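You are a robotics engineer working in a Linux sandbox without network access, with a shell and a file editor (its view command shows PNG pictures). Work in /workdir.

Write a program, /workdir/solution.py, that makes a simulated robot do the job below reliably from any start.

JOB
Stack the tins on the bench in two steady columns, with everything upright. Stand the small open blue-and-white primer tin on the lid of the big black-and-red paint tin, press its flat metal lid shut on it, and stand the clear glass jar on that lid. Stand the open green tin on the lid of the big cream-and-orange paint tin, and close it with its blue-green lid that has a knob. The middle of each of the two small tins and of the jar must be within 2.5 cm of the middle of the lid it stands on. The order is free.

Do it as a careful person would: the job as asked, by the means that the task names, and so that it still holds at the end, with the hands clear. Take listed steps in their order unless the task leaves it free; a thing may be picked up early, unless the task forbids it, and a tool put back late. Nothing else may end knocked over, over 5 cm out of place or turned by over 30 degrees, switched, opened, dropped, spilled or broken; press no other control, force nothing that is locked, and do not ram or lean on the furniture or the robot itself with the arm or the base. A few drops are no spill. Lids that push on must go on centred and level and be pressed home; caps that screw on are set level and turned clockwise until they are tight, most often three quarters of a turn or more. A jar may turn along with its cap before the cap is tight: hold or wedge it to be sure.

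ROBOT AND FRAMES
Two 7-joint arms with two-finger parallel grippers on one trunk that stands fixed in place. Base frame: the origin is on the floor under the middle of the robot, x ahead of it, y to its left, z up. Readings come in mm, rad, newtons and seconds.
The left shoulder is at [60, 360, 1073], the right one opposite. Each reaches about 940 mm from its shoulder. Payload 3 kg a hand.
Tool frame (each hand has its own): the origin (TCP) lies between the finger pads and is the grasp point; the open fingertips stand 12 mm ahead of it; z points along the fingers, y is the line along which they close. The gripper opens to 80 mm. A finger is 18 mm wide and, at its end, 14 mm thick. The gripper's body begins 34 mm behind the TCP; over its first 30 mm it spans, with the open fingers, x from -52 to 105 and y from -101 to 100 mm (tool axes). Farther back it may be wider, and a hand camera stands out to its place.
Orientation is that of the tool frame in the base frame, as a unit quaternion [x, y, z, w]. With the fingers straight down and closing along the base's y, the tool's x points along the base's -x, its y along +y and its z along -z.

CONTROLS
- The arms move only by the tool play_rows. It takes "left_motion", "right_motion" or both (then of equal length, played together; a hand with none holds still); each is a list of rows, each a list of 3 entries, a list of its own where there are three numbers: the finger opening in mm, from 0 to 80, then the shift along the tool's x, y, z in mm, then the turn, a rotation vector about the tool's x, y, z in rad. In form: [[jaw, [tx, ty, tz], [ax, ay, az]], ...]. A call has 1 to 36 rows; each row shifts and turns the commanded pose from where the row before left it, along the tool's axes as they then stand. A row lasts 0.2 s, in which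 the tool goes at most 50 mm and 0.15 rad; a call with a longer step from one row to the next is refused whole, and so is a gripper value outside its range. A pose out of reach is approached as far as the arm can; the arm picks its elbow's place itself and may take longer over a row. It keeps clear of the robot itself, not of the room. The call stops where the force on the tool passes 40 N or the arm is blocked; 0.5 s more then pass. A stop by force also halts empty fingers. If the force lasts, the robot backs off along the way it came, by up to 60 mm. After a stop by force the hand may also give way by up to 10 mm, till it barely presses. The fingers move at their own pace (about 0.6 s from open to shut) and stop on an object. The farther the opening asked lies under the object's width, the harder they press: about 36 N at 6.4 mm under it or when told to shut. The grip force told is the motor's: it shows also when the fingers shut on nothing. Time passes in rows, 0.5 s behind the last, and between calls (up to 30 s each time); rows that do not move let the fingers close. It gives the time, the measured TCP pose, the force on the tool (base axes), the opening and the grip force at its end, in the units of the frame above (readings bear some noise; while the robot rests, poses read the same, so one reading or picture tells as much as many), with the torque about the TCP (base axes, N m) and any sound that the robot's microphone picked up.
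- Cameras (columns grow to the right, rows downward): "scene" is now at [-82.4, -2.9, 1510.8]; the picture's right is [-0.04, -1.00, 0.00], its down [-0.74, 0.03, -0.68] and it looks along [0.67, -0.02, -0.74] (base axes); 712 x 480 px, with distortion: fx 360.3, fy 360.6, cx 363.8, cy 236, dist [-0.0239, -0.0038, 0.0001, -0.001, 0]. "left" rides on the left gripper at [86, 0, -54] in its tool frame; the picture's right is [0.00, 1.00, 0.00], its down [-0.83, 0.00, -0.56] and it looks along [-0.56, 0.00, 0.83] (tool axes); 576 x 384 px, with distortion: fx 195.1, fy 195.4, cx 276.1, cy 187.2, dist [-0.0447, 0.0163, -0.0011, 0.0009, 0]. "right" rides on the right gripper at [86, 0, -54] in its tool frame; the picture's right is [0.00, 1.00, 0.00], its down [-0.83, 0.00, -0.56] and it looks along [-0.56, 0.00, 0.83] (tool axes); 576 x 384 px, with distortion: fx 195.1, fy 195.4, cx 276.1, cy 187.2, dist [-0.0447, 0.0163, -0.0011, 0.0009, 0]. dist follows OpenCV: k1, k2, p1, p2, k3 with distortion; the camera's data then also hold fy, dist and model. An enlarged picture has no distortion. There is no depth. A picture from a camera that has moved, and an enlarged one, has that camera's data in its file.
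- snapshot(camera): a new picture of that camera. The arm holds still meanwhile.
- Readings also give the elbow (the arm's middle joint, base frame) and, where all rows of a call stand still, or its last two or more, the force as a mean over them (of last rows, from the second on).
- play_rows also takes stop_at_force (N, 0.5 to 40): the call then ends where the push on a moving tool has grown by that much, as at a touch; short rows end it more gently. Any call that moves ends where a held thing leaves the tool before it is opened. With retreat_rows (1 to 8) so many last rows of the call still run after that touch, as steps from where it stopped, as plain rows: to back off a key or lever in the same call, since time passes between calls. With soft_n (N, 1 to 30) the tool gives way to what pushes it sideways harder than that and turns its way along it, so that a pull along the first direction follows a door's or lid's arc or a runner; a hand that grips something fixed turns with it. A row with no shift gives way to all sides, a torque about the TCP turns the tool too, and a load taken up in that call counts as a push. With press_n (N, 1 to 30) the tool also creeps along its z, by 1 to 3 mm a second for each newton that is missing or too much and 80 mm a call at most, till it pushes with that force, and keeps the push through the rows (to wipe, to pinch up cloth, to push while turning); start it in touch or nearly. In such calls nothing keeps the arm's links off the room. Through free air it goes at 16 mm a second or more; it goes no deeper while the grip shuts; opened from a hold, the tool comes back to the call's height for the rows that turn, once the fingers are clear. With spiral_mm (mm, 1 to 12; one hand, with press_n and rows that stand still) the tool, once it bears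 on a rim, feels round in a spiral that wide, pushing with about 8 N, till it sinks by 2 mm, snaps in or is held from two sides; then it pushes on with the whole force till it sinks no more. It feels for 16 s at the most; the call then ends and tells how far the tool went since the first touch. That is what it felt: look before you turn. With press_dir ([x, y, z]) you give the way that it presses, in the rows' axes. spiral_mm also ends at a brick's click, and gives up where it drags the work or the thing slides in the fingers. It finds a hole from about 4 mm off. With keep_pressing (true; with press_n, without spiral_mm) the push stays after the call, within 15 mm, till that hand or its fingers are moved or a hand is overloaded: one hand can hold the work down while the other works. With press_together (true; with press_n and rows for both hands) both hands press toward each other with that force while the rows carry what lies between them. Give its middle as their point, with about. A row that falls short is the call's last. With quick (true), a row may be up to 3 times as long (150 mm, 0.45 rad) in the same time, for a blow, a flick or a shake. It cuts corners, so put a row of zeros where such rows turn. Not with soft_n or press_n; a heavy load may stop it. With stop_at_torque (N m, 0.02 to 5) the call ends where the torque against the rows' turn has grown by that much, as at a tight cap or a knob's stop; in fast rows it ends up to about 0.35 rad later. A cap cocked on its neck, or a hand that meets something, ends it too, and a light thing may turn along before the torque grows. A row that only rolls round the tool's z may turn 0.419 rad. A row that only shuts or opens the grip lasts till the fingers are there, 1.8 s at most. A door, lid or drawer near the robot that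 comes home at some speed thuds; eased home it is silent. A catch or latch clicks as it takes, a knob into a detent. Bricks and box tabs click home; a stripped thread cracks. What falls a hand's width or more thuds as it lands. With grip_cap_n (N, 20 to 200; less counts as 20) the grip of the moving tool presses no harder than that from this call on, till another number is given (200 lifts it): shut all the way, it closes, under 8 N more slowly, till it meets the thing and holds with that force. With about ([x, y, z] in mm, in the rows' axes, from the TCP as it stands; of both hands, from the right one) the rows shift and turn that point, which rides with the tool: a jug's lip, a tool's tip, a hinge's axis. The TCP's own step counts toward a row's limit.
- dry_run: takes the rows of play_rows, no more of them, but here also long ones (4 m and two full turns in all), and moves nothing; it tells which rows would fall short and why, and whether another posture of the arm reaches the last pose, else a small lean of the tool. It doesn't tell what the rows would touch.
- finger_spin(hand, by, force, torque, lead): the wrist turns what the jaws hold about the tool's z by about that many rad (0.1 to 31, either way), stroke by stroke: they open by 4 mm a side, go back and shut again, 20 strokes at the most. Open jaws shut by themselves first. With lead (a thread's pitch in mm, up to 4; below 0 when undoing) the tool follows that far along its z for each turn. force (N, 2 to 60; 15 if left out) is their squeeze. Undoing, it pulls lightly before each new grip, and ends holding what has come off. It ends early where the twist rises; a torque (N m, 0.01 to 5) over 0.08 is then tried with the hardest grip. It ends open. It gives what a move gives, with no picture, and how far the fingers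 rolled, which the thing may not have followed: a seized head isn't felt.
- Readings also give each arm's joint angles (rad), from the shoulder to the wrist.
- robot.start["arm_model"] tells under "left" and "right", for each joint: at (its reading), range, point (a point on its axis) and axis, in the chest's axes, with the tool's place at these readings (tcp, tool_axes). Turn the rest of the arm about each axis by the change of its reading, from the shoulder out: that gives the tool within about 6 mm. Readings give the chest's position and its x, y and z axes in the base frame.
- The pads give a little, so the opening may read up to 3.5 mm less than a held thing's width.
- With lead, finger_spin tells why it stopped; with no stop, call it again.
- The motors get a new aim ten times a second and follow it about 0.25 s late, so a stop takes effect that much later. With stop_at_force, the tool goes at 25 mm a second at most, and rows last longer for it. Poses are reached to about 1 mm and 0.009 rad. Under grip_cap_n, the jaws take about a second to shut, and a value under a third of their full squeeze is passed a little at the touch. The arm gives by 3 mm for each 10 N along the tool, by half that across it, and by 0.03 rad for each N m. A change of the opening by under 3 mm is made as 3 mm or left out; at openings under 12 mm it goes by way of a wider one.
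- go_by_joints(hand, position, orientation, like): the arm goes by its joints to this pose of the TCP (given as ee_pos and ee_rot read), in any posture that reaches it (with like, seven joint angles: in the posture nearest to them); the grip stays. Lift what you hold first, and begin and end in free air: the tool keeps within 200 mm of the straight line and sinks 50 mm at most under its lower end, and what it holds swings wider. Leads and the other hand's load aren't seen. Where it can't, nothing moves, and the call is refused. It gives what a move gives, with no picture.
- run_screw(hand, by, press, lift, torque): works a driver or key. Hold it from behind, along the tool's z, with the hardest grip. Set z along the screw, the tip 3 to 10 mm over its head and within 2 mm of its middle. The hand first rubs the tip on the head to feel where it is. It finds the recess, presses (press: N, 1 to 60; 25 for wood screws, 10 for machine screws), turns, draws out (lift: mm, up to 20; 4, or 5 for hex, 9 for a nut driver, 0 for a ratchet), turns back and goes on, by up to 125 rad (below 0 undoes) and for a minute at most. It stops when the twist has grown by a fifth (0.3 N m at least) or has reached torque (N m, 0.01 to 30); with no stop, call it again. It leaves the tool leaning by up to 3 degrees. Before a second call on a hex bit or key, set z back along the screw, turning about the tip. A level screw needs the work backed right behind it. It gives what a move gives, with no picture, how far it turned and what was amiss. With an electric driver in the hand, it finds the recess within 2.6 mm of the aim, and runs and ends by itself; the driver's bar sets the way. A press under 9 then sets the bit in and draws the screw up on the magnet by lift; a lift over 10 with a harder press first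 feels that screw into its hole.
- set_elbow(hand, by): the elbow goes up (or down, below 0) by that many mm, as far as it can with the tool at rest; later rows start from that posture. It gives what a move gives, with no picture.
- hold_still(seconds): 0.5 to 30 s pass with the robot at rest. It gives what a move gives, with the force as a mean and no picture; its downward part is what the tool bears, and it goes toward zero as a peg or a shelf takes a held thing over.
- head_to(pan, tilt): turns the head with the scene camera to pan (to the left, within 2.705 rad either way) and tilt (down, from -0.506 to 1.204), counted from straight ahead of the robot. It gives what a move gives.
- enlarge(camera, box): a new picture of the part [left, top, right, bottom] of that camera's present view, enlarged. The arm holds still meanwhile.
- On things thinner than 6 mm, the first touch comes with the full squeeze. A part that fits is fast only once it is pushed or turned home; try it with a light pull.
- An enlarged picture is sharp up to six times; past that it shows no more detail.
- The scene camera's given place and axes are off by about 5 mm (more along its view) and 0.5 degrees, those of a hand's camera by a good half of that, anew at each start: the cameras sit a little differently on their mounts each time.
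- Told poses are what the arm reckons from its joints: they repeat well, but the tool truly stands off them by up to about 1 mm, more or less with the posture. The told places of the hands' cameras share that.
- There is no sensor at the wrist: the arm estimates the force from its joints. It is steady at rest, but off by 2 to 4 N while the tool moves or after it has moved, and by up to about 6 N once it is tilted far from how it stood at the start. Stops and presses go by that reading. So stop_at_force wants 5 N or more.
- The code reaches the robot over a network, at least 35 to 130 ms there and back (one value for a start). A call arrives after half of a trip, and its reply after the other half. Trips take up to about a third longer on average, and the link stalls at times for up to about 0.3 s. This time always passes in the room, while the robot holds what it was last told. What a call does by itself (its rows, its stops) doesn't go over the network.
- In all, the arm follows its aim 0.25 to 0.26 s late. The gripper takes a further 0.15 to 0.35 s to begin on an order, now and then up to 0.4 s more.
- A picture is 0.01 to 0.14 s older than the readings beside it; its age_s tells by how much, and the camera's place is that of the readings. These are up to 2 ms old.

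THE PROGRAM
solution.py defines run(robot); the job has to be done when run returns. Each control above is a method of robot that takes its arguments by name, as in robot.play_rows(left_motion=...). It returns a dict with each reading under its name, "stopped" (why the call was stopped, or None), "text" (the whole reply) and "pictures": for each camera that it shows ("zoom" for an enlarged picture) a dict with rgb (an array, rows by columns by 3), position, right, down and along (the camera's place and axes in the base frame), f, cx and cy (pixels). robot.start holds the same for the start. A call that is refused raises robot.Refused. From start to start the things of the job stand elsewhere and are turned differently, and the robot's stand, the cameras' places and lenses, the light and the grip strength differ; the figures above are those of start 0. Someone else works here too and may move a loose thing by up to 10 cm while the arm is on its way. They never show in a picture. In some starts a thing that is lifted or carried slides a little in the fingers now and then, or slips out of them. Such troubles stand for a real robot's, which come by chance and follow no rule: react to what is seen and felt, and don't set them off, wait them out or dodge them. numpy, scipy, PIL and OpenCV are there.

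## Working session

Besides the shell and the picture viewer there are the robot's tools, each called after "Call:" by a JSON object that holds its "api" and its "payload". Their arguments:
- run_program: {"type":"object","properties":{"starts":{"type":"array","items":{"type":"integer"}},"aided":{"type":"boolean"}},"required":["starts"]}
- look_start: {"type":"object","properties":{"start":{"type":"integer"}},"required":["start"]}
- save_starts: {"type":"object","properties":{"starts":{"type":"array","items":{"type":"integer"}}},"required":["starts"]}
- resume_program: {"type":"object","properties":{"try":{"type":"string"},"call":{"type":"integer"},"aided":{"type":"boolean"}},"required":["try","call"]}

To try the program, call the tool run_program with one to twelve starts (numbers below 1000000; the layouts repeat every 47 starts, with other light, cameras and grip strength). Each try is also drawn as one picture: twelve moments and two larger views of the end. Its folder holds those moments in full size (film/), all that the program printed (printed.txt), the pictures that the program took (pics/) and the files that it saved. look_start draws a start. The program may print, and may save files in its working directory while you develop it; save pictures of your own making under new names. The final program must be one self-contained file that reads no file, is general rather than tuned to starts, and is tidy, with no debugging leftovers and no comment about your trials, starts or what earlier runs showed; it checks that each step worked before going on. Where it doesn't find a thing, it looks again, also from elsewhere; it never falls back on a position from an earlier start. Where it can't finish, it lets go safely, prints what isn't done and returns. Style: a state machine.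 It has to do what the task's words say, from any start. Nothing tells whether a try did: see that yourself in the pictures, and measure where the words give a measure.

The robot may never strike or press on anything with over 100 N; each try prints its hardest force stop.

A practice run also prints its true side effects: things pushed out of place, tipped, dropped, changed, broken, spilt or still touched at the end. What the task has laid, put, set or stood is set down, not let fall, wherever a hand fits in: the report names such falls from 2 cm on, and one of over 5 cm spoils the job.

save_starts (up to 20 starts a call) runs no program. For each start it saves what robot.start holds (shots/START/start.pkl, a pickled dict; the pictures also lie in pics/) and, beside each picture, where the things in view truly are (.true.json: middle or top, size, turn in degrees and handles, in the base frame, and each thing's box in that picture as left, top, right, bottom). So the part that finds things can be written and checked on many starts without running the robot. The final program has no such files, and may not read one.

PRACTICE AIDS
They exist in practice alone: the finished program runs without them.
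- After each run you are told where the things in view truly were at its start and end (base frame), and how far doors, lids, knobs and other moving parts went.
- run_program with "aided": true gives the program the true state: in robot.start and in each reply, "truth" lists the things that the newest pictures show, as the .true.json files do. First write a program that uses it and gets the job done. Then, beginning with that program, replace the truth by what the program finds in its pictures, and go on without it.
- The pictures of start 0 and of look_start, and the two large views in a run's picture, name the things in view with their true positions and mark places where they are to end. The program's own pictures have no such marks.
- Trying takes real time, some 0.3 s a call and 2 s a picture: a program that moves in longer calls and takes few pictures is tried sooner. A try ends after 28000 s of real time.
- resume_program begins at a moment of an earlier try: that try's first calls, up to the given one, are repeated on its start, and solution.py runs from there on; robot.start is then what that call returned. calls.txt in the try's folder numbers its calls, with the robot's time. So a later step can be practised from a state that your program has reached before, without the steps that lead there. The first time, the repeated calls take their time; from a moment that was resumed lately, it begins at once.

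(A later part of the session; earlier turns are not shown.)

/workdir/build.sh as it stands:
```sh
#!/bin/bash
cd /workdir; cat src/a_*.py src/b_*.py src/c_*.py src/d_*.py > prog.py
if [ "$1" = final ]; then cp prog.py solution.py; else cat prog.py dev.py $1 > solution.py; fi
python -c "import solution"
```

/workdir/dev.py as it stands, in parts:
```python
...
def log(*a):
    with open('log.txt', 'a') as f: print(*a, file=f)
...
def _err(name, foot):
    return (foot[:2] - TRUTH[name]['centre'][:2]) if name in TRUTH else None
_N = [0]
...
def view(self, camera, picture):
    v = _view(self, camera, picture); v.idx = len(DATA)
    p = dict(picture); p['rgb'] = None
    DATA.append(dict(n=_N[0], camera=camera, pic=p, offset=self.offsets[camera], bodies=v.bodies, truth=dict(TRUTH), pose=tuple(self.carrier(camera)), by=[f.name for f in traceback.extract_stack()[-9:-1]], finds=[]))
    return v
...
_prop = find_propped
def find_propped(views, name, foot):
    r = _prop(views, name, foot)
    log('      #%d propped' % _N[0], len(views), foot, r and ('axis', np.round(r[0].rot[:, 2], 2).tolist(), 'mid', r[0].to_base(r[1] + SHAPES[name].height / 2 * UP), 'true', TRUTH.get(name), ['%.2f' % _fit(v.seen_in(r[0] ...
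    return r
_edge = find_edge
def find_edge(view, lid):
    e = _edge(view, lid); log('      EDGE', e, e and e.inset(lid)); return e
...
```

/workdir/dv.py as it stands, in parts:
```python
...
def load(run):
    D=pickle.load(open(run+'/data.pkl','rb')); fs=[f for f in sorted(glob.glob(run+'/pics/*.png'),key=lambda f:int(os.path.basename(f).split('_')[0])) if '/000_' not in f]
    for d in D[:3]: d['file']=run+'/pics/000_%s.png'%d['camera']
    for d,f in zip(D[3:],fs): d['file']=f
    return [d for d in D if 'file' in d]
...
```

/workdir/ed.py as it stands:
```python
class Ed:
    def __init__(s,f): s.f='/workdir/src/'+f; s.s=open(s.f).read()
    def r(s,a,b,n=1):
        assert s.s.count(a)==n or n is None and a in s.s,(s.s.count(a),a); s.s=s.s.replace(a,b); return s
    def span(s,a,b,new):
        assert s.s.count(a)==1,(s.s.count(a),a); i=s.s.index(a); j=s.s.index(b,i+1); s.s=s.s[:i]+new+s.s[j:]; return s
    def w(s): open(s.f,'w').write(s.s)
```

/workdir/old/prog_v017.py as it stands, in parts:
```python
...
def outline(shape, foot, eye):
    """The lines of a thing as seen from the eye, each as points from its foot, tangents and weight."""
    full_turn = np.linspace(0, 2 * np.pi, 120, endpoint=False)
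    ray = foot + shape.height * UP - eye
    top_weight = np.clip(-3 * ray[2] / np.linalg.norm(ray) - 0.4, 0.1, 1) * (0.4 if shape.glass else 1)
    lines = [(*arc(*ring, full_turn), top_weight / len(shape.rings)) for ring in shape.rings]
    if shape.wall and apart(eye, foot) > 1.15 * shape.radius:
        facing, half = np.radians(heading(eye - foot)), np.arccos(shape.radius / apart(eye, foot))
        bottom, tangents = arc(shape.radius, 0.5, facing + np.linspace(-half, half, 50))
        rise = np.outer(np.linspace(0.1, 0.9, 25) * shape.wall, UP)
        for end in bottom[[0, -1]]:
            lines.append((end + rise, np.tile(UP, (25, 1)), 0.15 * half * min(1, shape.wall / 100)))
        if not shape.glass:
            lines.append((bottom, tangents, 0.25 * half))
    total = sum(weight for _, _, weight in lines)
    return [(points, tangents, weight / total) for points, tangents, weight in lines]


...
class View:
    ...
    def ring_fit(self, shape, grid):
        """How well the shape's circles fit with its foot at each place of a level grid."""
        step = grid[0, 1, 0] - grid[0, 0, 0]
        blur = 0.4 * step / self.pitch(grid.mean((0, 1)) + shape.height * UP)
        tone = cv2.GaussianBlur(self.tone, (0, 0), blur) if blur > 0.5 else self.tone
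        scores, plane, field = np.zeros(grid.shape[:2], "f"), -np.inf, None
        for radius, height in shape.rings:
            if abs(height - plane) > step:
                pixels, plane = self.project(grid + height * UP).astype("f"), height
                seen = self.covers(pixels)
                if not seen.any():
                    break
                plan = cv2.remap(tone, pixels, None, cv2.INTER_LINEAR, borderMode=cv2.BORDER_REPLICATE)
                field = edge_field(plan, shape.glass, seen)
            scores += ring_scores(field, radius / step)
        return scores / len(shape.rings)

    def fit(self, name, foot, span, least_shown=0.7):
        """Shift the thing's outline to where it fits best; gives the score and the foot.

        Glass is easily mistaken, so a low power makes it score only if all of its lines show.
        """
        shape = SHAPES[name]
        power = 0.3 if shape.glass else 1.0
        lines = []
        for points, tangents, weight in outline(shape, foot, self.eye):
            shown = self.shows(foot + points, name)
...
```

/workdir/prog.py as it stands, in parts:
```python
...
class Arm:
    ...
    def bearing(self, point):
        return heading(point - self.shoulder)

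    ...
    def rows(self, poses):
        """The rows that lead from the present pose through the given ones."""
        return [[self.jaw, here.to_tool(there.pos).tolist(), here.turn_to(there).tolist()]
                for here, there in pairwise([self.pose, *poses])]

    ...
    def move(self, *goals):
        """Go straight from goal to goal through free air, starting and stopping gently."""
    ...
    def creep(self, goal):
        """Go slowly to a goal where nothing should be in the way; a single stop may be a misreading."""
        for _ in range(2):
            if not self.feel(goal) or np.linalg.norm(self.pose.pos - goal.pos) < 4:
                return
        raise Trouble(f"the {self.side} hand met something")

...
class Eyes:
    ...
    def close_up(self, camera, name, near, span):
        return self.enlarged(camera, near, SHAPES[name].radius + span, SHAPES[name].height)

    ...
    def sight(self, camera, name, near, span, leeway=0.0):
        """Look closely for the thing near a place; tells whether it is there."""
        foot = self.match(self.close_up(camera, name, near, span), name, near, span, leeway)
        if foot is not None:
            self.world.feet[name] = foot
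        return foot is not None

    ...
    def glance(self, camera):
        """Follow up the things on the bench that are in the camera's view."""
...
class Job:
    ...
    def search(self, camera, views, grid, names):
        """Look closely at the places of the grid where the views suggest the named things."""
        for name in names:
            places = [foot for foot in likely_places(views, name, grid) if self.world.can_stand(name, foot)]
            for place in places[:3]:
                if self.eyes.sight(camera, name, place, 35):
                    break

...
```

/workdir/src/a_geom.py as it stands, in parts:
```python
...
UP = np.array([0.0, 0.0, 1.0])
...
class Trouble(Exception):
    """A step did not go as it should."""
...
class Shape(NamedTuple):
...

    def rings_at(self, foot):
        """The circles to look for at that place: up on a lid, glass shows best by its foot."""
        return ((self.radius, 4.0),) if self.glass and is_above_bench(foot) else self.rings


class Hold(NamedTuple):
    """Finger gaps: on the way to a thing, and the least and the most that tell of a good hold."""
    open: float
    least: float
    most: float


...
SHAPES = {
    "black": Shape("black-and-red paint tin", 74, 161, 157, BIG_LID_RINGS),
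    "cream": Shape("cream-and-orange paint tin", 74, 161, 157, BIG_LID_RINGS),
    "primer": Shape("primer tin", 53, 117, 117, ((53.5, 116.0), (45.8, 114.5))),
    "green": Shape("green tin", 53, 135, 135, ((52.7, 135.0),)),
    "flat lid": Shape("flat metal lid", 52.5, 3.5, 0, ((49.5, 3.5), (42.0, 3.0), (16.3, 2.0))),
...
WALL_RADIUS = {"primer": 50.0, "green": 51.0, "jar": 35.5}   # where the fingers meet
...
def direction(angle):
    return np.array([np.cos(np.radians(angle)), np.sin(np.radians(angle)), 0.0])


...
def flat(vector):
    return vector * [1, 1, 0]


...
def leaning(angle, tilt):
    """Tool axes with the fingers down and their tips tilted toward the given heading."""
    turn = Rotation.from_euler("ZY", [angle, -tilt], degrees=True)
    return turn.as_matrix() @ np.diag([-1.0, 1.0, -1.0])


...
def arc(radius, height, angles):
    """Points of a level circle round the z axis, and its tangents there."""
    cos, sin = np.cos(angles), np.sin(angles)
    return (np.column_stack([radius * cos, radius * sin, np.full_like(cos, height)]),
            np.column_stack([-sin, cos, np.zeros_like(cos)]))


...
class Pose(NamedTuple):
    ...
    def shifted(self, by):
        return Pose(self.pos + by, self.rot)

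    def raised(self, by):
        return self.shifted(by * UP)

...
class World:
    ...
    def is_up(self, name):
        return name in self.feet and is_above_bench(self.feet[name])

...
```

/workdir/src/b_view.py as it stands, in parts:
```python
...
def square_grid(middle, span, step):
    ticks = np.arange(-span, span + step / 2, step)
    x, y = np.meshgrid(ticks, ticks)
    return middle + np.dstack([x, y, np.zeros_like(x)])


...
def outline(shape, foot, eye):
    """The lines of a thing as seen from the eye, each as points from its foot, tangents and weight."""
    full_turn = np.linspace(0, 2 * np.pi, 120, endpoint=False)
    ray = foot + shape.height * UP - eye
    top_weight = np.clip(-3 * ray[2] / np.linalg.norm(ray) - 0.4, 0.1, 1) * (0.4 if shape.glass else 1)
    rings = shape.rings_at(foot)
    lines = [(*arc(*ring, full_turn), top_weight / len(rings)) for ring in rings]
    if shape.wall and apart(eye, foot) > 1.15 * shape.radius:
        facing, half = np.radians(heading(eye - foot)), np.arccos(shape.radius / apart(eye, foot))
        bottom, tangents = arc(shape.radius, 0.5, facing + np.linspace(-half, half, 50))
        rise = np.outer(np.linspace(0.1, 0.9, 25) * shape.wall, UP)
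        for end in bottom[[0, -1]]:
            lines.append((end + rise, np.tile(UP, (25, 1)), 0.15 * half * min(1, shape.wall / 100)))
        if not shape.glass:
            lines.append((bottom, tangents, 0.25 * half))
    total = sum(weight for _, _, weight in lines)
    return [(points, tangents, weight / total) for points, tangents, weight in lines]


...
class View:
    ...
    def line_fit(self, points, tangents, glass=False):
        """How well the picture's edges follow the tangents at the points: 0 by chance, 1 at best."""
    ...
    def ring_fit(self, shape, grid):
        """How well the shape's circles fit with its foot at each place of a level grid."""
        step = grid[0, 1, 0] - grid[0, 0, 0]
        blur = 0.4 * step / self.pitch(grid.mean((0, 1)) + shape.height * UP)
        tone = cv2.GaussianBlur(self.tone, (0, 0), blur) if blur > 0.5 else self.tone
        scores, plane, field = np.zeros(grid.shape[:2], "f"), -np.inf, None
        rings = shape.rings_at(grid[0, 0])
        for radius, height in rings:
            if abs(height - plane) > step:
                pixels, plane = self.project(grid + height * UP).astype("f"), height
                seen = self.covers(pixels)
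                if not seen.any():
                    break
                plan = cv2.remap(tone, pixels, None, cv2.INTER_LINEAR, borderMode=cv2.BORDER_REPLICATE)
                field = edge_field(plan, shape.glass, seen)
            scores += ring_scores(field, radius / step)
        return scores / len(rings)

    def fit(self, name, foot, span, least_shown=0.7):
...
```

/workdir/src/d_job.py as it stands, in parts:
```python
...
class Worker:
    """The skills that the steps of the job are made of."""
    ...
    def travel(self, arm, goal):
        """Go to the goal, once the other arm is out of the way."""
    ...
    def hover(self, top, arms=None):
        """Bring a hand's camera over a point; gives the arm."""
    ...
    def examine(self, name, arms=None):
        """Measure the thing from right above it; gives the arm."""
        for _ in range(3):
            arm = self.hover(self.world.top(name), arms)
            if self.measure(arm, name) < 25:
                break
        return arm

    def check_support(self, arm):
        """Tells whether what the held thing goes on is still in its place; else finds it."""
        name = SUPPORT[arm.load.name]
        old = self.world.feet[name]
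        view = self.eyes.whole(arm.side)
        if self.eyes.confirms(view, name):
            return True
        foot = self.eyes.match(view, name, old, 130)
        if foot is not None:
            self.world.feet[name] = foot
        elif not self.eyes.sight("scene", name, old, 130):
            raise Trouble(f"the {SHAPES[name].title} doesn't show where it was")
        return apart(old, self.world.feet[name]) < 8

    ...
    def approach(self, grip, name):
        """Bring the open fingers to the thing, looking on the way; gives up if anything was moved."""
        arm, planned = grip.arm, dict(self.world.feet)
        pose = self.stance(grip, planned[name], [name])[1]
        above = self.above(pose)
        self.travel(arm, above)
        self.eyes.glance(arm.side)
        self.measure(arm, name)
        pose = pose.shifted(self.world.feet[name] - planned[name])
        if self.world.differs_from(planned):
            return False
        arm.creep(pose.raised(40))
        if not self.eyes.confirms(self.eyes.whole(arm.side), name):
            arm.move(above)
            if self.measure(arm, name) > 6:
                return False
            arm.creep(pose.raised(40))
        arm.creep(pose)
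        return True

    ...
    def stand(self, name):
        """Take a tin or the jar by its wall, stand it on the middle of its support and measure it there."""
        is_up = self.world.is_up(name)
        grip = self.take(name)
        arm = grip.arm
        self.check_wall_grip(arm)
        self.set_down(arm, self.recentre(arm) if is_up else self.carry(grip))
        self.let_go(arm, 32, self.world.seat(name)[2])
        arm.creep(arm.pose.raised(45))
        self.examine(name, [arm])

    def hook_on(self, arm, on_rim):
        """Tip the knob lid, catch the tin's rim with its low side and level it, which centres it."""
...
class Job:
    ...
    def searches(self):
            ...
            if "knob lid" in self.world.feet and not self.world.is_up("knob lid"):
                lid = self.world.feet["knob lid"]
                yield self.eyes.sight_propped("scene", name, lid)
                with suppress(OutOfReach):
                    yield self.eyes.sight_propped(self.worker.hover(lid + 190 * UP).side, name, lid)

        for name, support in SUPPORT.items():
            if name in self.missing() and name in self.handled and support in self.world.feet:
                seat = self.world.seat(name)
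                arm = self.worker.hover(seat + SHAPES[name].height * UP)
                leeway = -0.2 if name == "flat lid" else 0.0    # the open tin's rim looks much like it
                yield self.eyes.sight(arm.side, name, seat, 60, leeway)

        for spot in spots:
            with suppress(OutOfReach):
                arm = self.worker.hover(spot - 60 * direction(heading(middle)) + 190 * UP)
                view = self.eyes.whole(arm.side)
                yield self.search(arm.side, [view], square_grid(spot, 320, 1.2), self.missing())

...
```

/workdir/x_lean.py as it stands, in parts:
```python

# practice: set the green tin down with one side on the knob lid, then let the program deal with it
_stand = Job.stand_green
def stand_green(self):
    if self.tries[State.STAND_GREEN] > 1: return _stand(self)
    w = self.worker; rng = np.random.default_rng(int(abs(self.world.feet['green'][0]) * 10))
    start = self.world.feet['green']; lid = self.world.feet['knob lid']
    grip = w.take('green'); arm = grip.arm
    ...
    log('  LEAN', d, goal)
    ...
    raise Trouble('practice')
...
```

```bash
cd /workdir && grep -hE "find sight (left|right) (primer|green) 28 .* 923\. *\]" runs/0[2-4]*/log.txt | awk '{print $9}' | sort -n | awk '{a[NR]=$1} END{print NR, a[1],a[2],a[3],a[4],a[int(NR/2)]}'; python - <<'E'
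from ed import Ed
Ed('a_geom.py').span('''
    def rings_at(self, foot):''','''

class Hold''','').w()
Ed('b_view.py').r('''    rings = shape.rings_at(foot)
    lines = [(*arc(*ring, full_turn), top_weight / len(rings)) for ring in rings]
''','''    lines = [(*arc(*ring, full_turn), top_weight / len(shape.rings)) for ring in shape.rings]
''').r('''        rings = shape.rings_at(grid[0, 0])
        for radius, height in rings:''','''        for radius, height in shape.rings:''').r('''        return scores / len(rings)
''','''        return scores / len(shape.rings)

    def side_fits(self, shape, feet):
        """How well the shape's left and right sides fit with its foot at each of these places."""
        offsets = flat(self.eye - feet)
        facing = np.arctan2(offsets[:, 1], offsets[:, 0])
        half = np.arccos(np.minimum(shape.radius / np.linalg.norm(offsets, axis=1), 1))
        rise = np.outer(np.linspace(0.15, 0.85, 25) * shape.wall, UP)
        ends = [feet + arc(shape.radius, 0, facing + side * half)[0] for side in (1, -1)]
        return [self.line_fit(end[:, None] + rise, UP, shape.glass).mean(1) for end in ends]
''').r('''def find_propped(views''','''def find_by_sides(views, name, near):
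    """Where views from several sides show the thing's upright sides near a place, if they do."""
    feet = square_grid(near, 45, 1.0).reshape(-1, 3)
    fits = np.array([view.side_fits(SHAPES[name], feet) for view in views])
    scores = np.sqrt(fits.clip(0)).mean((0, 1)) ** 2
    return feet[scores.argmax()] if scores.max() > 0.14 + 0.2 / len(views) else None


def find_propped(views''').w()
Ed('d_job.py').r('''    def check_support(self, arm):
''','''    def side_views(self, arm, name, foot):
        """Close views of the thing from three sides, or the one from above if the arm reaches none."""
        top, views = foot + SHAPES[name].height * UP, []
        for angle in arm.bearing(top) + np.array([-55, 0, 55]):
            for tilt in (25, 35, 15):
                with suppress(OutOfReach):
                    self.travel(arm, Pose(top + 70 * UP - 90 * direction(angle), leaning(angle, tilt)))
                    views.append(self.eyes.close_up(arm.side, name, foot, 35))
                    break
        return views or [self.eyes.close_up("scene", name, foot, 35)]

    def look_on_column(self, name, arms=None):
        """Measure the thing if it is near its seat; tells whether it is."""
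        seat = self.world.seat(name)
        arm = self.hover(seat + SHAPES[name].height * UP, arms)
        if not SHAPES[name].glass:
            leeway = -0.2 if name == "flat lid" else 0.0    # the open tin's rim looks much like it
            return self.eyes.sight(arm.side, name, seat, 45, leeway)
        # From above, the circles of the lid show through the glass and would be taken for it.
        foot = find_by_sides(self.side_views(arm, name, seat), name, seat)
        if foot is not None:
            self.world.feet[name] = foot
        return foot is not None

    def check_support(self, arm):
'''.replace("or the one from above if the arm reaches none","or else the head's if the arm reaches none")).r('''        self.travel(arm, above)
        self.eyes.glance(arm.side)
''','''        self.travel(arm, above)
        if self.world.is_up(name):
            arm.creep(pose)
            return True
        self.eyes.glance(arm.side)
''').r('''        """Bring the open fingers to the thing, looking on the way; gives up if anything was moved."""
''','''        """Bring the open fingers to the thing; gives up if looks on the way show that anything was moved.

        A thing on a column has been measured just before.
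        """
''').r('''        arm.creep(arm.pose.raised(45))
        self.examine(name, [arm])
''','''        arm.creep(arm.pose.raised(45))
        if not self.look_on_column(name, [arm]):
            raise Trouble(f"the {SHAPES[name].title} doesn't show where it was set down")
''').span('''                seat = self.world.seat(name)
                arm = self.worker.hover(seat''','''
        for spot in spots:''','''                yield self.worker.look_on_column(name)
''').w()
E
grep -n "is_above_bench" src/*.py
cat > x_off.py <<'E'

# practice: set things down off the middle at first, so that the check has to notice it
_sd = Worker.set_down; _seen = set()
def set_down(arm, pose):
    name = arm.load.name
    if name in WALL_RADIUS and name not in _seen:
        _seen.add(name); rng = np.random.default_rng(int(abs(pose.pos[0]) * 100))
        pose = pose.shifted(rng.uniform(18, 30) * direction(rng.uniform(0, 360))); arm.move(pose.raised(30))
    _sd(arm, pose)
Worker.set_down = staticmethod(set_down)
E
python - <<'E'
s=open('/workdir/dev.py').read()
s=s.replace("_edge = find_edge\n","""_sides = find_by_sides
def find_by_sides(views, name, near):
    r = _sides(views, name, near)
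    log('      #%d sides' % _N[0], len(views), r is not None and ('off', r - near, 'err', _err(name, r), [np.round(v.side_fits(SHAPES[name], r[None]), 2).ravel().tolist() for v in views]))
    return r
_edge = find_edge
""",1)
open('/workdir/dev.py','w').write(s)
E
./build.sh x_off.py
```

```text
168 0.63 0.65 0.66 0.67 0.87
src/a_geom.py:102:def is_above_bench(foot):
src/a_geom.py:223:        return name in self.feet and is_above_bench(self.feet[name])
src/a_geom.py:231:        if is_above_bench(foot) and SUPPORT[name] in self.feet:
```

Call:
{"api": "run_program", "payload": {"starts": [30,43,2,4,28,11], "aided": true}}

```text
start 30: the program ran to its end; ended at 435 s after 288 calls; force stops 0; side effects: none; picture: runs/044_start30/film.png
truly, at the start (base frame, mm): primer tin middle [858.0, -88.0, 820.0], turned 163.0 degrees; lid middle [608.0, -467.0, 921.0], turned -135.0 degrees; lid middle [707.0, -141.0, 764.0], turned -135.0 degrees; brush jar middle [423.0, -420.0, 817.0], turned -4.0 degrees; spacer tin middle [272.0, -561.0, 829.0], turned 152.0 degrees; lid middle [481.0, -622.0, 921.0], turned -135.0 degrees; lid middle [156.0, -721.0, 784.0], turned -135.0 degrees; dial middle [523.0, -297.0, 810.0], turned to 0.0 degrees (shut 0.0, open 355.0)
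truly, at the end (base frame, mm): primer tin middle [614.0, -481.0, 981.0], turned 117.0 degrees; lid middle [608.0, -467.0, 921.0], turned -135.0 degrees; lid middle [614.0, -479.0, 1041.0], turned -163.0 degrees; brush jar middle [617.0, -477.0, 1098.0], turned 3.0 degrees; spacer tin middle [486.0, -620.0, 990.0], turned 121.0 degrees; lid middle [481.0, -622.0, 921.0], turned -135.0 degrees; lid middle [486.0, -620.0, 1065.0], turned -90.0 degrees
truly, parts that move: dial turns from 0 (shut) to 355 (open) degrees: 0 at the start, 0 to 0 on the way, 0 at the end; safety drawer slides from 0 (shut) to 330 (open) mm: 0 at the start, 0 to 0 on the way, 0 at the end; fixings drawer slides from 0 (shut) to 330 (open) mm: 0 at the start, 0 to 0 on the way, 0 at the end; tiling drawer slides from 0 (shut) to 330 (open) mm: 0 at the start, 0 to 0 on the way, 0 at the end

start 43: the program ran to its end; ended at 529 s after 324 calls; force stops 1, the hardest at 40 N; side effects: none; picture: runs/044_start43/film.png
truly, at the start (base frame, mm): primer tin middle [527.0, 407.0, 820.0], turned 70.0 degrees; lid middle [560.0, 100.0, 921.0], turned -90.0 degrees; lid middle [400.0, 400.0, 764.0], turned -90.0 degrees; brush jar middle [418.0, 54.0, 817.0], turned -30.0 degrees; spacer tin middle [375.0, -248.0, 829.0], turned 132.0 degrees; lid middle [580.0, -100.0, 921.0], turned -90.0 degrees; lid middle [420.0, -400.0, 784.0], turned -90.0 degrees; masonry paint tin middle [560.0, 100.0, 840.0], turned -90.0 degrees; dial middle [380.0, 160.0, 810.0], turned to 0.0 degrees (shut 0.0, open 355.0); setting timer middle [380.0, 160.0, 779.0], turned -90.0 degrees; emulsion tin middle [580.0, -100.0, 840.0], turned -90.0 degrees
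truly, at the end (base frame, mm): primer tin middle [561.0, 99.0, 981.0], turned 30.0 degrees; lid middle [560.0, 100.0, 921.0], turned -90.0 degrees; lid middle [561.0, 100.0, 1041.0], turned -121.0 degrees; brush jar middle [558.0, 101.0, 1098.0], turned -61.0 degrees; spacer tin middle [582.0, -96.0, 990.0], turned 153.0 degrees; lid middle [580.0, -100.0, 921.0], turned -90.0 degrees; lid middle [582.0, -96.0, 1065.0], turned -59.0 degrees
truly, parts that move: dial turns from 0 (shut) to 355 (open) degrees: 0 at the start, 0 to 0 on the way, 0 at the end; fixings drawer slides from 0 (shut) to 330 (open) mm: 0 at the start, 0 to 0 on the way, 0 at the end; safety drawer slides from 0 (shut) to 330 (open) mm: 0 at the start, 0 to 0 on the way, 0 at the end; tiling drawer slides from 0 (shut) to 330 (open) mm: 0 at the start, 0 to 0 on the way, 0 at the end
STAND_PRIMER: the left arm stopped: stopped in row 6 (left hand): the force on the tool passed its limit at 40 N (the readings are from after the stop); the commanded pose is now the measured one
RECOVER: the primer tin left the fingers

start 2: the program ran to its end; ended at 469 s after 289 calls; force stops 0; side effects: none; picture: runs/044_start2/film.png
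truly, at the start (base frame, mm): primer tin middle [743.0, 279.0, 820.0], turned -82.0 degrees; lid middle [810.0, 100.0, 921.0], turned -90.0 degrees; lid middle [650.0, 400.0, 764.0], turned -90.0 degrees; brush jar middle [653.0, -4.0, 817.0], turned -53.0 degrees; spacer tin middle [625.0, -179.0, 829.0], turned 56.0 degrees; lid middle [831.0, -133.0, 921.0], turned 3.0 degrees; lid middle [670.0, -400.0, 784.0], turned -90.0 degrees; dial middle [630.0, 160.0, 810.0], turned to 0.0 degrees (shut 0.0, open 355.0); setting timer middle [630.0, 160.0, 779.0], turned -90.0 degrees; emulsion tin middle [831.0, -133.0, 840.0], turned 3.0 degrees; masonry paint tin middle [810.0, 100.0, 840.0], turned -90.0 degrees
truly, at the end (base frame, mm): primer tin middle [809.0, 101.0, 981.0], turned -94.0 degrees; lid middle [810.0, 100.0, 921.0], turned -90.0 degrees; lid middle [807.0, 102.0, 1042.0], turned -128.0 degrees; brush jar middle [810.0, 103.0, 1098.0], turned -65.0 degrees; spacer tin middle [835.0, -132.0, 990.0], turned 73.0 degrees; lid middle [831.0, -133.0, 921.0], turned 3.0 degrees; lid middle [835.0, -132.0, 1065.0], turned -70.0 degrees
truly, parts that move: dial turns from 0 (shut) to 355 (open) degrees: 0 at the start, 0 to 0 on the way, 0 at the end; fixings drawer slides from 0 (shut) to 330 (open) mm: 0 at the start, 0 to 0 on the way, 0 at the end; safety drawer slides from 0 (shut) to 330 (open) mm: 0 at the start, 0 to 0 on the way, 0 at the end

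start 4: the program ran to its end; ended at 512 s after 306 calls; force stops 0; side effects: none; picture: runs/044_start4/film.png
truly, at the start (base frame, mm): primer tin middle [604.0, 206.0, 820.0], turned 21.0 degrees; lid middle [593.0, 42.0, 921.0], turned -84.0 degrees; lid middle [450.0, 350.0, 764.0], turned -90.0 degrees; brush jar middle [457.0, -227.0, 817.0], turned 109.0 degrees; spacer tin middle [600.0, -309.0, 829.0], turned -95.0 degrees; lid middle [630.0, -150.0, 921.0], turned -90.0 degrees; lid middle [470.0, -450.0, 784.0], turned -90.0 degrees; dial middle [430.0, 110.0, 810.0], turned to 0.0 degrees (shut 0.0, open 355.0); masonry paint tin middle [593.0, 42.0, 840.0], turned -84.0 degrees; setting timer middle [430.0, 110.0, 779.0], turned -90.0 degrees; emulsion tin middle [630.0, -150.0, 840.0], turned -90.0 degrees
truly, at the end (base frame, mm): primer tin middle [593.0, 42.0, 981.0], turned 5.0 degrees; lid middle [593.0, 42.0, 921.0], turned -84.0 degrees; lid middle [592.0, 43.0, 1041.0], turned -123.0 degrees; brush jar middle [593.0, 42.0, 1098.0], turned 129.0 degrees; spacer tin middle [636.0, -150.0, 990.0], turned -89.0 degrees; lid middle [630.0, -150.0, 921.0], turned -90.0 degrees; lid middle [636.0, -149.0, 1065.0], turned -57.0 degrees
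truly, parts that move: dial turns from 0 (shut) to 355 (open) degrees: 0 at the start, 0 to 0 on the way, 0 at the end; fixings drawer slides from 0 (shut) to 330 (open) mm: 0 at the start, 0 to 0 on the way, 0 at the end; safety drawer slides from 0 (shut) to 330 (open) mm: 0 at the start, 0 to 0 on the way, 0 at the end; tiling drawer slides from 0 (shut) to 330 (open) mm: 0 at the start, 0 to 0 on the way, 0 at the end

start 28: the program ran to its end; ended at 504 s after 309 calls; force stops 0; side effects: none; picture: runs/044_start28/film.png
truly, at the start (base frame, mm): primer tin middle [726.0, 373.0, 820.0], turned -179.0 degrees; lid middle [742.0, 101.0, 921.0], turned -86.0 degrees; lid middle [600.0, 350.0, 764.0], turned -90.0 degrees; brush jar middle [585.0, -219.0, 817.0], turned 5.0 degrees; spacer tin middle [715.0, -319.0, 829.0], turned 85.0 degrees; lid middle [724.0, -78.0, 921.0], turned -4.0 degrees; lid middle [620.0, -450.0, 784.0], turned -90.0 degrees; dial middle [580.0, 110.0, 810.0], turned to 0.0 degrees (shut 0.0, open 355.0); masonry paint tin middle [742.0, 101.0, 840.0], turned -86.0 degrees; setting timer middle [580.0, 110.0, 779.0], turned -90.0 degrees
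truly, at the end (base frame, mm): primer tin middle [743.0, 100.0, 981.0], turned 156.0 degrees; lid middle [742.0, 101.0, 921.0], turned -86.0 degrees; lid middle [742.0, 100.0, 1041.0], turned -114.0 degrees; brush jar middle [744.0, 98.0, 1098.0], turned 6.0 degrees; spacer tin middle [727.0, -80.0, 990.0], turned 79.0 degrees; lid middle [724.0, -78.0, 921.0], turned -4.0 degrees; lid middle [727.0, -79.0, 1065.0], turned -60.0 degrees
truly, parts that move: dial turns from 0 (shut) to 355 (open) degrees: 0 at the start, 0 to 0 on the way, 0 at the end; fixings drawer slides from 0 (shut) to 330 (open) mm: 0 at the start, 0 to 0 on the way, 0 at the end; safety drawer slides from 0 (shut) to 330 (open) mm: 0 at the start, 0 to 0 on the way, 0 at the end; tiling drawer slides from 0 (shut) to 330 (open) mm: 0 at the start, 0 to 0 on the way, 0 at the end
CAP_GREEN: the lid with the knob left the fingers

start 11: the program ran to its end; ended at 482 s after 301 calls; force stops 0; side effects: none; picture: runs/044_start11/film.png
truly, at the start (base frame, mm): primer tin middle [745.0, 324.0, 820.0], turned -60.0 degrees; lid middle [735.0, 87.0, 921.0], turned -100.0 degrees; lid middle [600.0, 400.0, 764.0], turned -90.0 degrees; brush jar middle [640.0, -134.0, 817.0], turned -176.0 degrees; spacer tin middle [603.0, -257.0, 829.0], turned -21.0 degrees; lid middle [780.0, -100.0, 921.0], turned -90.0 degrees; lid middle [620.0, -400.0, 784.0], turned -90.0 degrees; dial middle [580.0, 160.0, 810.0], turned to 0.0 degrees (shut 0.0, open 355.0); setting timer middle [580.0, 160.0, 779.0], turned -90.0 degrees; masonry paint tin middle [735.0, 87.0, 840.0], turned -100.0 degrees
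truly, at the end (base frame, mm): primer tin middle [736.0, 88.0, 981.0], turned -77.0 degrees; lid middle [735.0, 87.0, 921.0], turned -100.0 degrees; lid middle [736.0, 90.0, 1041.0], turned -119.0 degrees; brush jar middle [739.0, 89.0, 1098.0], turned -164.0 degrees; spacer tin middle [779.0, -97.0, 990.0], turned -23.0 degrees; lid middle [780.0, -100.0, 921.0], turned -90.0 degrees; lid middle [780.0, -97.0, 1065.0], turned -66.0 degrees
truly, parts that move: dial turns from 0 (shut) to 355 (open) degrees: 0 at the start, 0 to 0 on the way, 0 at the end; fixings drawer slides from 0 (shut) to 330 (open) mm: 0 at the start, 0 to 0 on the way, 0 at the end; safety drawer slides from 0 (shut) to 330 (open) mm: 0 at the start, 0 to 0 on the way, 0 at the end
```

```bash
cd /workdir && grep -h " sides " runs/044_*/log.txt | sed 's/array//g' | cut -c1-150; for r in 043_start20 044_start43; do grep -B4 -A3 "passed its limit" runs/$r/log.txt | head -8 | cut -c1-220; grep GRIP runs/$r/log.txt | head -2;  done; echo; grep -h -A1 "left the tool\|the thing\|held" runs/0[2-4]*/log.txt | grep -v "^--" | cut -c1-210 | tail -30
```

```text
      #274 sides 3 ('off', ([  4., -21.,   0.]), 'err', ([2.3, 2.2]), [[0.83, 0.41], [0.55, 0.61], [0.76, 0.7]])
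      #298 sides 3 ('off', ([3., 1., 0.]), 'err', ([1.3, 1.2]), [[0.61, 0.51], [0.5, 0.72], [0.64, 0.71]])
      #262 sides 3 ('off', ([-13.,  19.,   0.]), 'err', ([-2.3, -0.4]), [[0.73, 0.57], [0.56, 0.62], [0.45, 0.76]])
      #286 sides 3 ('off', ([2., 1., 0.]), 'err', ([-0.3, -0.4]), [[0.61, 0.44], [0.49, 0.57], [0.65, 0.64]])
      #282 sides 3 ('off', ([ 1., 24.,  0.]), 'err', ([-1. ,  1.1]), [[0.56, 0.5], [0.73, 0.73], [0.5, 0.71]])
      #306 sides 3 ('off', ([ 2., -3.,  0.]), 'err', ([-1. , -1.9]), [[0.61, 0.46], [0.67, 0.45], [0.72, 0.57]])
      #259 sides 3 ('off', ([  3., -25.,   0.]), 'err', ([-0.1,  1.3]), [[0.76, 0.5], [0.42, 0.66], [0.73, 0.53]])
      #286 sides 3 ('off', ([2., 1., 0.]), 'err', ([-0.1,  1.3]), [[0.44, 0.59], [0.5, 0.71], [0.78, 0.66]])
      #277 sides 3 ('off', ([-19.,  14.,   0.]), 'err', ([ 0.9, -1.3]), [[0.65, 0.53], [0.49, 0.67], [0.46, 0.72]])
      #304 sides 3 ('off', ([-2.,  3.,  0.]), 'err', ([-1.1,  2.7]), [[0.39, 0.52], [0.58, 0.57], [0.79, 0.75]])
      #295 sides 3 ('off', ([19., -7.,  0.]), 'err', ([-0.5,  0. ]), [[0.66, 0.38], [0.65, 0.61], [0.42, 0.66]])
      #322 sides 3 ('off', ([-1.,  2.,  0.]), 'err', ([1.5, 2. ]), [[0.28, 0.5], [0.58, 0.66], [0.66, 0.71]])
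    #49 69.0 l play 14 {'stop_at_force': 9.0} [501.9, 306.2, 898.6] F [0.9, -0.7, -0.5] T [0.07, -0.06, -0.22] w 37.8 0.0 q [ 0.  -0.   0.1  2.6  0.3  0.5 -1.3] 
      #50 fit primer 0.78 [ 0.4 -0.4  0. ] err [ 0.6 -0.6]
    #51 71.5 l play 9 {'stop_at_force': 9.0} [502.5, 305.2, 857.2] F [1.2, 0.0, 0.4] T [-0.04, -0.1, -0.15] w 37.8 0.0 q [ 0.   0.1  0.1  2.6  0.4  0.3 -1.4] 
    #52 73.1 l play 3  [501.7, 305.8, 857.1] F [-1.3, 0.7, 0.3] T [0.03, -0.22, -0.05] w 4.5 26.2 q [ 0.   0.1  0.1  2.6  0.4  0.3 -1.4] 
    #55 75.3 l play 7  [504.0, 305.6, 907.3] F [1.5, -0.5, 0.1] T [0.1, -0.07, -0.11] w 11.9 0.1 q [ 0.  -0.   0.1  2.6  0.3  0.5 -1.3] stopped in row 6 (left hand): the force on the tool passed its limit at 40 N (the re
        TRUE primer [547.0, 328.0, 820.0] -> [517.0, 313.0, 820.0] tilt 0 [762.0, 879.0]
TROUBLE stand_primer the left arm stopped: stopped in row 6 (left hand): the force on the tool passed its limit at 40 N (the readings are from after the stop); the commanded pose is now the measured one
STATE recover #55 t=75 rss=188 sys=0 cpu 9
  GRIP primer left (10, -50.0, 96.0)
  GRIP primer left (10, 50.0, 96.0)
    #51 68.5 l play 15 {'stop_at_force': 9.0} [520.8, 456.4, 898.3] F [1.2, 1.7, -2.3] T [-0.2, 0.1, -0.02] w 38.2 0.0 q [-0.1  0.  -0.1  2.6  0.1  0.3 -0.2] 
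      #52 fit primer 0.77 [-0.8  1.2  0. ] err [-1.4  1.9]
    #53 71.0 l play 9 {'stop_at_force': 9.0} [521.8, 458.0, 857.9] F [-0.6, 0.4, -1.1] T [0.03, -0.03, 0.04] w 38.2 0.2 q [-0.1  0.2 -0.1  2.6  0.1  0.2 -0.2] 
    #54 72.6 l play 3  [521.5, 457.8, 858.2] F [-2.6, -0.6, -0.9] T [0.01, -0.08, -0.06] w 4.8 25.8 q [-0.1  0.2 -0.1  2.6  0.1  0.2 -0.2] 
    #57 74.8 l play 7  [522.6, 459.0, 901.3] F [-1.8, 6.3, -4.6] T [-0.15, -0.05, -0.23] w 23.2 1.4 q [-0.1  0.  -0.1  2.6  0.   0.3 -0.1] stopped in row 6 (left hand): the force on the tool passed its limit at 40 N (the
        TRUE primer [527.0, 407.0, 820.0] -> [526.0, 426.0, 827.0] tilt 8 [759.0, 896.0]
TROUBLE stand_primer the left arm stopped: stopped in row 6 (left hand): the force on the tool passed its limit at 40 N (the readings are from after the stop); the commanded pose is now the measured one
STATE recover #57 t=75 rss=188 sys=1 cpu 10
  GRIP primer left (10, 50.0, 96.0)
  GRIP primer left (10, 50.0, 96.0)

    #348 534.7 r play 9  [656.1, -325.1, 833.1] F [0.7, -2.5, 3.2] T [0.45, 0.2, -0.17] w 0.0 28.9 q [ 0.2  0.5 -0.2  2.3  0.  -0.1  0.1] stopped in row 7 (right hand): the held thing left the tool; the command
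        TRUE knob lid [620.0, -398.0, 814.0] -> [651.0, -344.0, 784.0] tilt 0 [762.0, 806.0]
    #371 570.1 r play 24  [667.9, -305.0, 1149.8] F [-1.7, -1.3, 1.4] T [0.24, -0.09, -0.29] w 0.0 28.2 q [ 0.4 -0.1 -0.3  2.1 -0.1  0.7  0.1] stopped in row 24 (right hand): the held thing left the tool; the c
        TRUE knob lid [670.0, -306.0, 839.0] -> [404.0, -294.0, 698.0] tilt 27 [649.0, 746.0]
    #76 98.7 r play 3  [618.1, -449.3, 804.6] F [-1.4, 0.1, 1.0] T [-0.13, -0.06, 0.03] w 20.0 33.3 q [-0.1  0.5  0.   2.4  0.2 -0.2 -0.1] stopped in row 3 (right hand): the held thing left the tool; the comman
    #78 100.1 r play 4  [617.8, -449.1, 834.3] F [-0.5, -1.2, -0.4] T [0.09, -0.08, 0.07] w 20.0 32.8 q [-0.1  0.4 -0.   2.4  0.2 -0.1 -0.1] 
    #82 105.3 r play 24  [486.1, -417.2, 1143.5] F [0.8, -0.4, -0.2] T [0.02, 0.01, -0.02] w 19.8 0.1 q [-0.  -0.5 -0.1  2.4 -0.1  1.   0.1] stopped in row 23 (right hand): the held thing left the tool; the com
        TRUE knob lid [487.0, -417.0, 840.0] -> [511.0, -556.0, 824.0] tilt 75 [747.0, 900.0]
    #487 546.5 r play 22  [635.1, -400.0, 1091.2] F [0.1, -1.0, -1.7] T [0.15, -0.21, -0.01] w 0.0 29.3 q [-0.1 -0.1  0.1  2.2 -0.   0.7  0.1] stopped in row 16 (right hand): the held thing left the tool; the c
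        TRUE knob lid [635.0, -399.0, 854.0] -> [583.0, -398.0, 820.0] tilt 83 [754.0, 887.0]
    #117 118.3 r play 7  [605.6, -396.3, 1089.5] F [0.3, -1.4, 2.1] T [0.29, -0.01, -0.06] w 0.0 20.2 q [-1.  -0.2  0.9  2.2  0.1  0.9 -0. ] stopped in row 7 (right hand): the held thing left the tool; the comm
        TRUE primer [598.0, -446.0, 981.0] -> [597.0, -435.0, 981.0] tilt 0 [923.0, 1040.0]
    #155 146.7 r play 7  [604.5, -382.3, 1085.8] F [0.4, -1.4, 0.1] T [0.15, 0.04, -0.12] w 0.0 21.5 q [-1.  -0.2  0.9  2.2  0.2  0.9 -0. ] stopped in row 7 (right hand): the held thing left the tool; the comma
        TRUE primer [599.0, -433.0, 981.0] -> [604.0, -413.0, 981.0] tilt 0 [922.0, 1039.0]
    #57 81.1 l play 20  [727.1, 414.6, 928.7] F [-0.5, 1.3, 0.3] T [-0.14, -0.02, -0.06] w 0.0 20.8 q [ 0.3  0.5 -0.4  1.9  0.3  0.7 -0. ] stopped in row 11 (left hand): the held thing left the tool; the comman
        TRUE primer [724.0, 506.0, 886.0] -> [714.0, 436.0, 820.0] tilt 0 [762.0, 879.0]
    #103 129.4 l play 7  [766.8, 60.2, 1094.1] F [-0.3, 0.5, 0.2] T [-0.07, 0.03, 0.07] w 0.0 32.0 q [ 0.4  0.5 -0.1  1.3  0.2  1.  -0.4] stopped in row 7 (left hand): the held thing left the tool; the commande
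        TRUE primer [800.0, 98.0, 981.0] -> [773.0, 60.0, 981.0] tilt 0 [923.0, 1040.0]
    #224 356.8 r play 23  [639.2, -362.9, 975.2] F [0.3, 0.1, -0.4] T [-0.27, 0.28, -0.2] w 0.0 21.5 q [ 0.1  0.1 -0.1  2.4 -0.1  0.2  0.2] stopped in row 10 (right hand): the held thing left the tool; the comm
        TRUE knob lid [642.0, -362.0, 854.0] -> [637.0, -364.0, 811.0] tilt 34 [759.0, 863.0]
    #243 385.0 r play 7  [646.1, -367.4, 858.6] F [-0.6, 1.3, 0.3] T [-0.25, 0.01, -0.16] w 0.0 20.7 q [-0.   0.4 -0.   2.4  0.  -0.  -0. ] stopped in row 5 (right hand): the held thing left the tool; the comma
        TRUE knob lid [648.0, -368.0, 784.0] -> [636.0, -366.0, 784.0] tilt 0 [762.0, 806.0]
    #53 70.5 l play 7  [521.7, 457.5, 919.7] F [-0.9, 0.0, -3.2] T [0.09, -0.08, -0.12] w 0.0 19.0 q [-0.1 -0.  -0.1  2.6  0.   0.4 -0.1] stopped in row 6 (left hand): the held thing left the tool; the commande
        TRUE primer [527.0, 407.0, 820.0] -> [527.0, 412.0, 820.0] tilt 0 [762.0, 879.0]
    #72 95.9 l play 7  [521.1, 463.1, 928.3] F [0.7, 0.6, -1.4] T [-0.08, 0.21, -0.2] w 0.0 20.4 q [-0.2 -0.  -0.1  2.6  0.1  0.4 -0.2] stopped in row 7 (left hand): the held thing left the tool; the commanded 
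        TRUE primer [527.0, 413.0, 820.0] -> [523.0, 464.0, 820.0] tilt 0 [762.0, 879.0]
    #199 325.0 r play 7  [620.6, -448.2, 873.0] F [-1.1, 1.4, -2.0] T [-0.07, -0.17, -0.04] w 0.0 33.3 q [-0.3  0.3  0.2  2.3 -0.1  0.4  0.1] stopped in row 7 (right hand): the held thing left the tool; the com
        TRUE knob lid [620.0, -448.0, 784.0] -> [606.0, -447.0, 784.0] tilt 0 [762.0, 806.0]
```

```bash
cd /workdir && cat > t35.py <<'E'
import glob,re,sys
name=sys.argv[1]; rows=[]
for f in sorted(glob.glob('runs/0[1-9][0-9]_*/log.txt')):
    if int(f[5:8])<int(sys.argv[2]): continue
    L=open(f).read().split('\n')
    for i,l in enumerate(L):
        if l.startswith('  GRIP '+name):
            blk=[]
            for m in L[i+1:]:
                if m.startswith(('STATE','  GRIP')): break
                blk.append(m)
            g=[(j,re.search(r' w ([\d.]+) ([\d.]+)',m)) for j,m in enumerate(blk)]; g=[(j,float(m[1]),float(m[2])) for j,m in g if m and float(m[2])>10]
            if not g: continue
            tl=[int(x) for m in blk[g[0][0]:] for x in re.findall('TRUE '+name+r'.* tilt (\d+)',m)]
            tr=[m[21:60] for m in blk if m.startswith('TROUBLE')]
            rows.append((g[0][2],f[5:-8],l.split('(')[1][:-1],g[0][1],[x[1] for x in g[1:4]],tl[:6],tr))
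for r in sorted(rows):
    if r[0]<float(sys.argv[3]) or r[-1]: print(*r)
print(len(rows))
E
python t35.py primer 19 30
```

```text
21.0 043_start36 10, 50.0, 96.0 4.9 [7.4, 7.4, 7.4] [9, 9, 9, 9, 5, 1] []
22.2 020_start39 10, 50.0, 96.0 4.8 [6.3, 6.4, 6.4] [7, 7, 7, 8, 4, 0] []
22.2 043_start14 10, 50.0, 96.0 4.3 [6.2, 6.2, 6.2] [9, 8, 8, 8, 4, 1] []
22.5 020_start40 10, 50.0, 96.0 4.8 [7.0, 7.0, 7.0] [8, 8, 7, 8, 3, 0] []
24.2 022_start44 10, 50.0, 96.0 3.8 [5.3, 5.3, 5.3] [5, 5, 5, 5, 4, 0] []
25.7 024_start2 24, 50.0, 102.0 4.3 [4.7, 4.7, 4.7] [6, 6, 6, 6, 6, 5] ['the primer tin stands off the middle']
25.8 024_start2 24, 50.0, 102.0 4.0 [4.3, 4.3, 4.3] [3, 3, 3, 3, 0] []
25.8 026_start43 10, 50.0, 96.0 3.0 [3.2, 3.2, 3.2] [2, 1, 2, 0] []
25.8 044_start2 24, 50.0, 102.0 4.7 [5.0, 5.4, 5.0] [7, 7, 6, 0] []
25.8 044_start43 10, 50.0, 96.0 4.8 [] [8] ['the left arm stopped: stopped in row 6 ']
25.9 024_start43 10, 50.0, 96.0 4.8 [5.2, 5.2, 5.2] [4, 4, 4, 4, 4, 4] ['the primer tin stands off the middle']
25.9 026_start43 10, 50.0, 96.0 4.8 [0.0] [0] ['the primer tin left the fingers']
26.0 026_start43 10, 50.0, 96.0 4.0 [0.0] [0] ['the primer tin left the fingers']
26.0 044_start43 10, 50.0, 96.0 3.2 [3.5, 3.5, 3.5] [2, 2, 2, 0] []
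26.1 026_start2 24, 50.0, 102.0 4.3 [4.3, 4.3, 4.3] [3, 3, 3, 0] []
26.1 044_start2 24, -50.0, 102.0 4.3 [4.7, 4.7, 4.7] [3, 3, 3, 4, 3, 3] []
26.2 026_start2 24, 50.0, 102.0 4.0 [4.3, 4.3, 4.3] [5, 5, 5, 5, 5, 5] []
26.2 043_start20 10, -50.0, 96.0 4.5 [] [0] ['the left arm stopped: stopped in row 6 ']
26.2 043_start20 10, 50.0, 96.0 4.9 [5.2, 5.2, 5.2] [3, 3, 3, 2] []
26.3 043_start2 24, -50.0, 102.0 4.3 [4.7, 4.7, 4.7] [4, 3, 3, 3, 4, 1] []
26.3 044_start43 10, 50.0, 96.0 3.5 [3.8, 3.8, 3.8] [4, 2, 3, 3, 3, 3] []
26.4 024_start43 10, 50.0, 96.0 5.0 [5.2, 5.2, 5.2] [4, 4, 3, 4, 3, 0] []
26.5 026_start43 10, 50.0, 96.0 3.5 [4.0, 4.0, 3.2] [3, 2, 4, 4, 4, 3] []
26.7 022_start41 10, 50.0, 96.0 4.7 [5.2, 5.2, 5.2] [3, 3, 3, 2, 2, 0] []
26.7 024_start34 10, 50.0, 96.0 3.8 [4.2, 0.0] [5, 0] ['the primer tin left the fingers']
27.0 024_start34 10, 50.0, 96.0 3.8 [3.8, 3.5, 3.8] [4, 4, 4, 4, 4, 4] ['the primer tin stands off the middle']
27.0 031_start122 10, 50.0, 96.0 4.9 [5.3, 5.3, 5.3] [3, 3, 3, 3, 2, 1] []
27.1 026_start34 10, -50.0, 96.0 3.8 [4.2, 4.2, 4.5] [3, 2, 3, 3, 3, 3] []
27.2 024_start34 17, 50.0, 99.0 3.2 [3.8, 3.8, 3.8] [0, 3, 3, 2, 3, 1] []
27.3 024_start30 30, 50.0, 104.0 4.7 [4.7, 4.7, 4.7] [6, 6, 6, 6, 6, 6] ['the primer tin stands off the middle']
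27.3 026_start34 17, -50.0, 99.0 4.5 [5.1, 5.1, 5.1] [3, 2, 2, 0] []
27.7 024_start30 10, 50.0, 96.0 3.9 [0.0] [0] ['the primer tin left the fingers']
27.7 026_start30 30, 50.0, 104.0 4.7 [5.1, 5.1, 5.1] [6, 6, 6, 7, 6, 5] []
27.7 044_start30 30, 50.0, 104.0 4.7 [5.1, 5.1, 5.1] [6, 5, 5, 6, 6, 5] []
27.9 026_start30 10, 50.0, 96.0 3.9 [4.3, 4.3, 4.3] [0, 5, 3, 4, 3, 0] []
28.2 024_start30 10, 50.0, 96.0 3.5 [0.0] [0, 0] ['the primer tin left the fingers']
42.6 024_start7 17, -50.0, 99.0 5.0 [0.0] [0] ['the primer tin left the fingers']
42.8 024_start28 10, 50.0, 96.0 5.0 [5.0, 5.0, 5.0] [2, 2, 2, 2, 2, 2] ['the primer tin stands off the middle']
43.2 024_start7 17, 50.0, 99.0 4.3 [4.3, 4.3, 4.3] [1, 1, 1, 1, 1, 1] ['the primer tin stands off the middle']
63
```

```bash
cd /workdir && cat > x_weak.py <<'E'

# practice: the weakest grip
_play = Arm.play
def play(self, poses, **o):
    if not o and not getattr(self, 'capped', False): o = dict(grip_cap_n=20); self.capped = True
    return _play(self, poses, **o)
Arm.play = play
E
./build.sh x_weak.py; grep -h "GRIP primer" runs/0[2-4]*/log.txt | awk '{print $4}' | sort | uniq -c; grep -l -E "GRIP primer .*\((24|30)" runs/0[1-4]*/log.txt | sed 's/.*start//; s/.log.txt//' | sort -nu | tr '\n' ' '
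```

```text
    115 (10,
     47 (17,
     23 (24,
     28 (30,
0 2 5 24 30 32 218 
```

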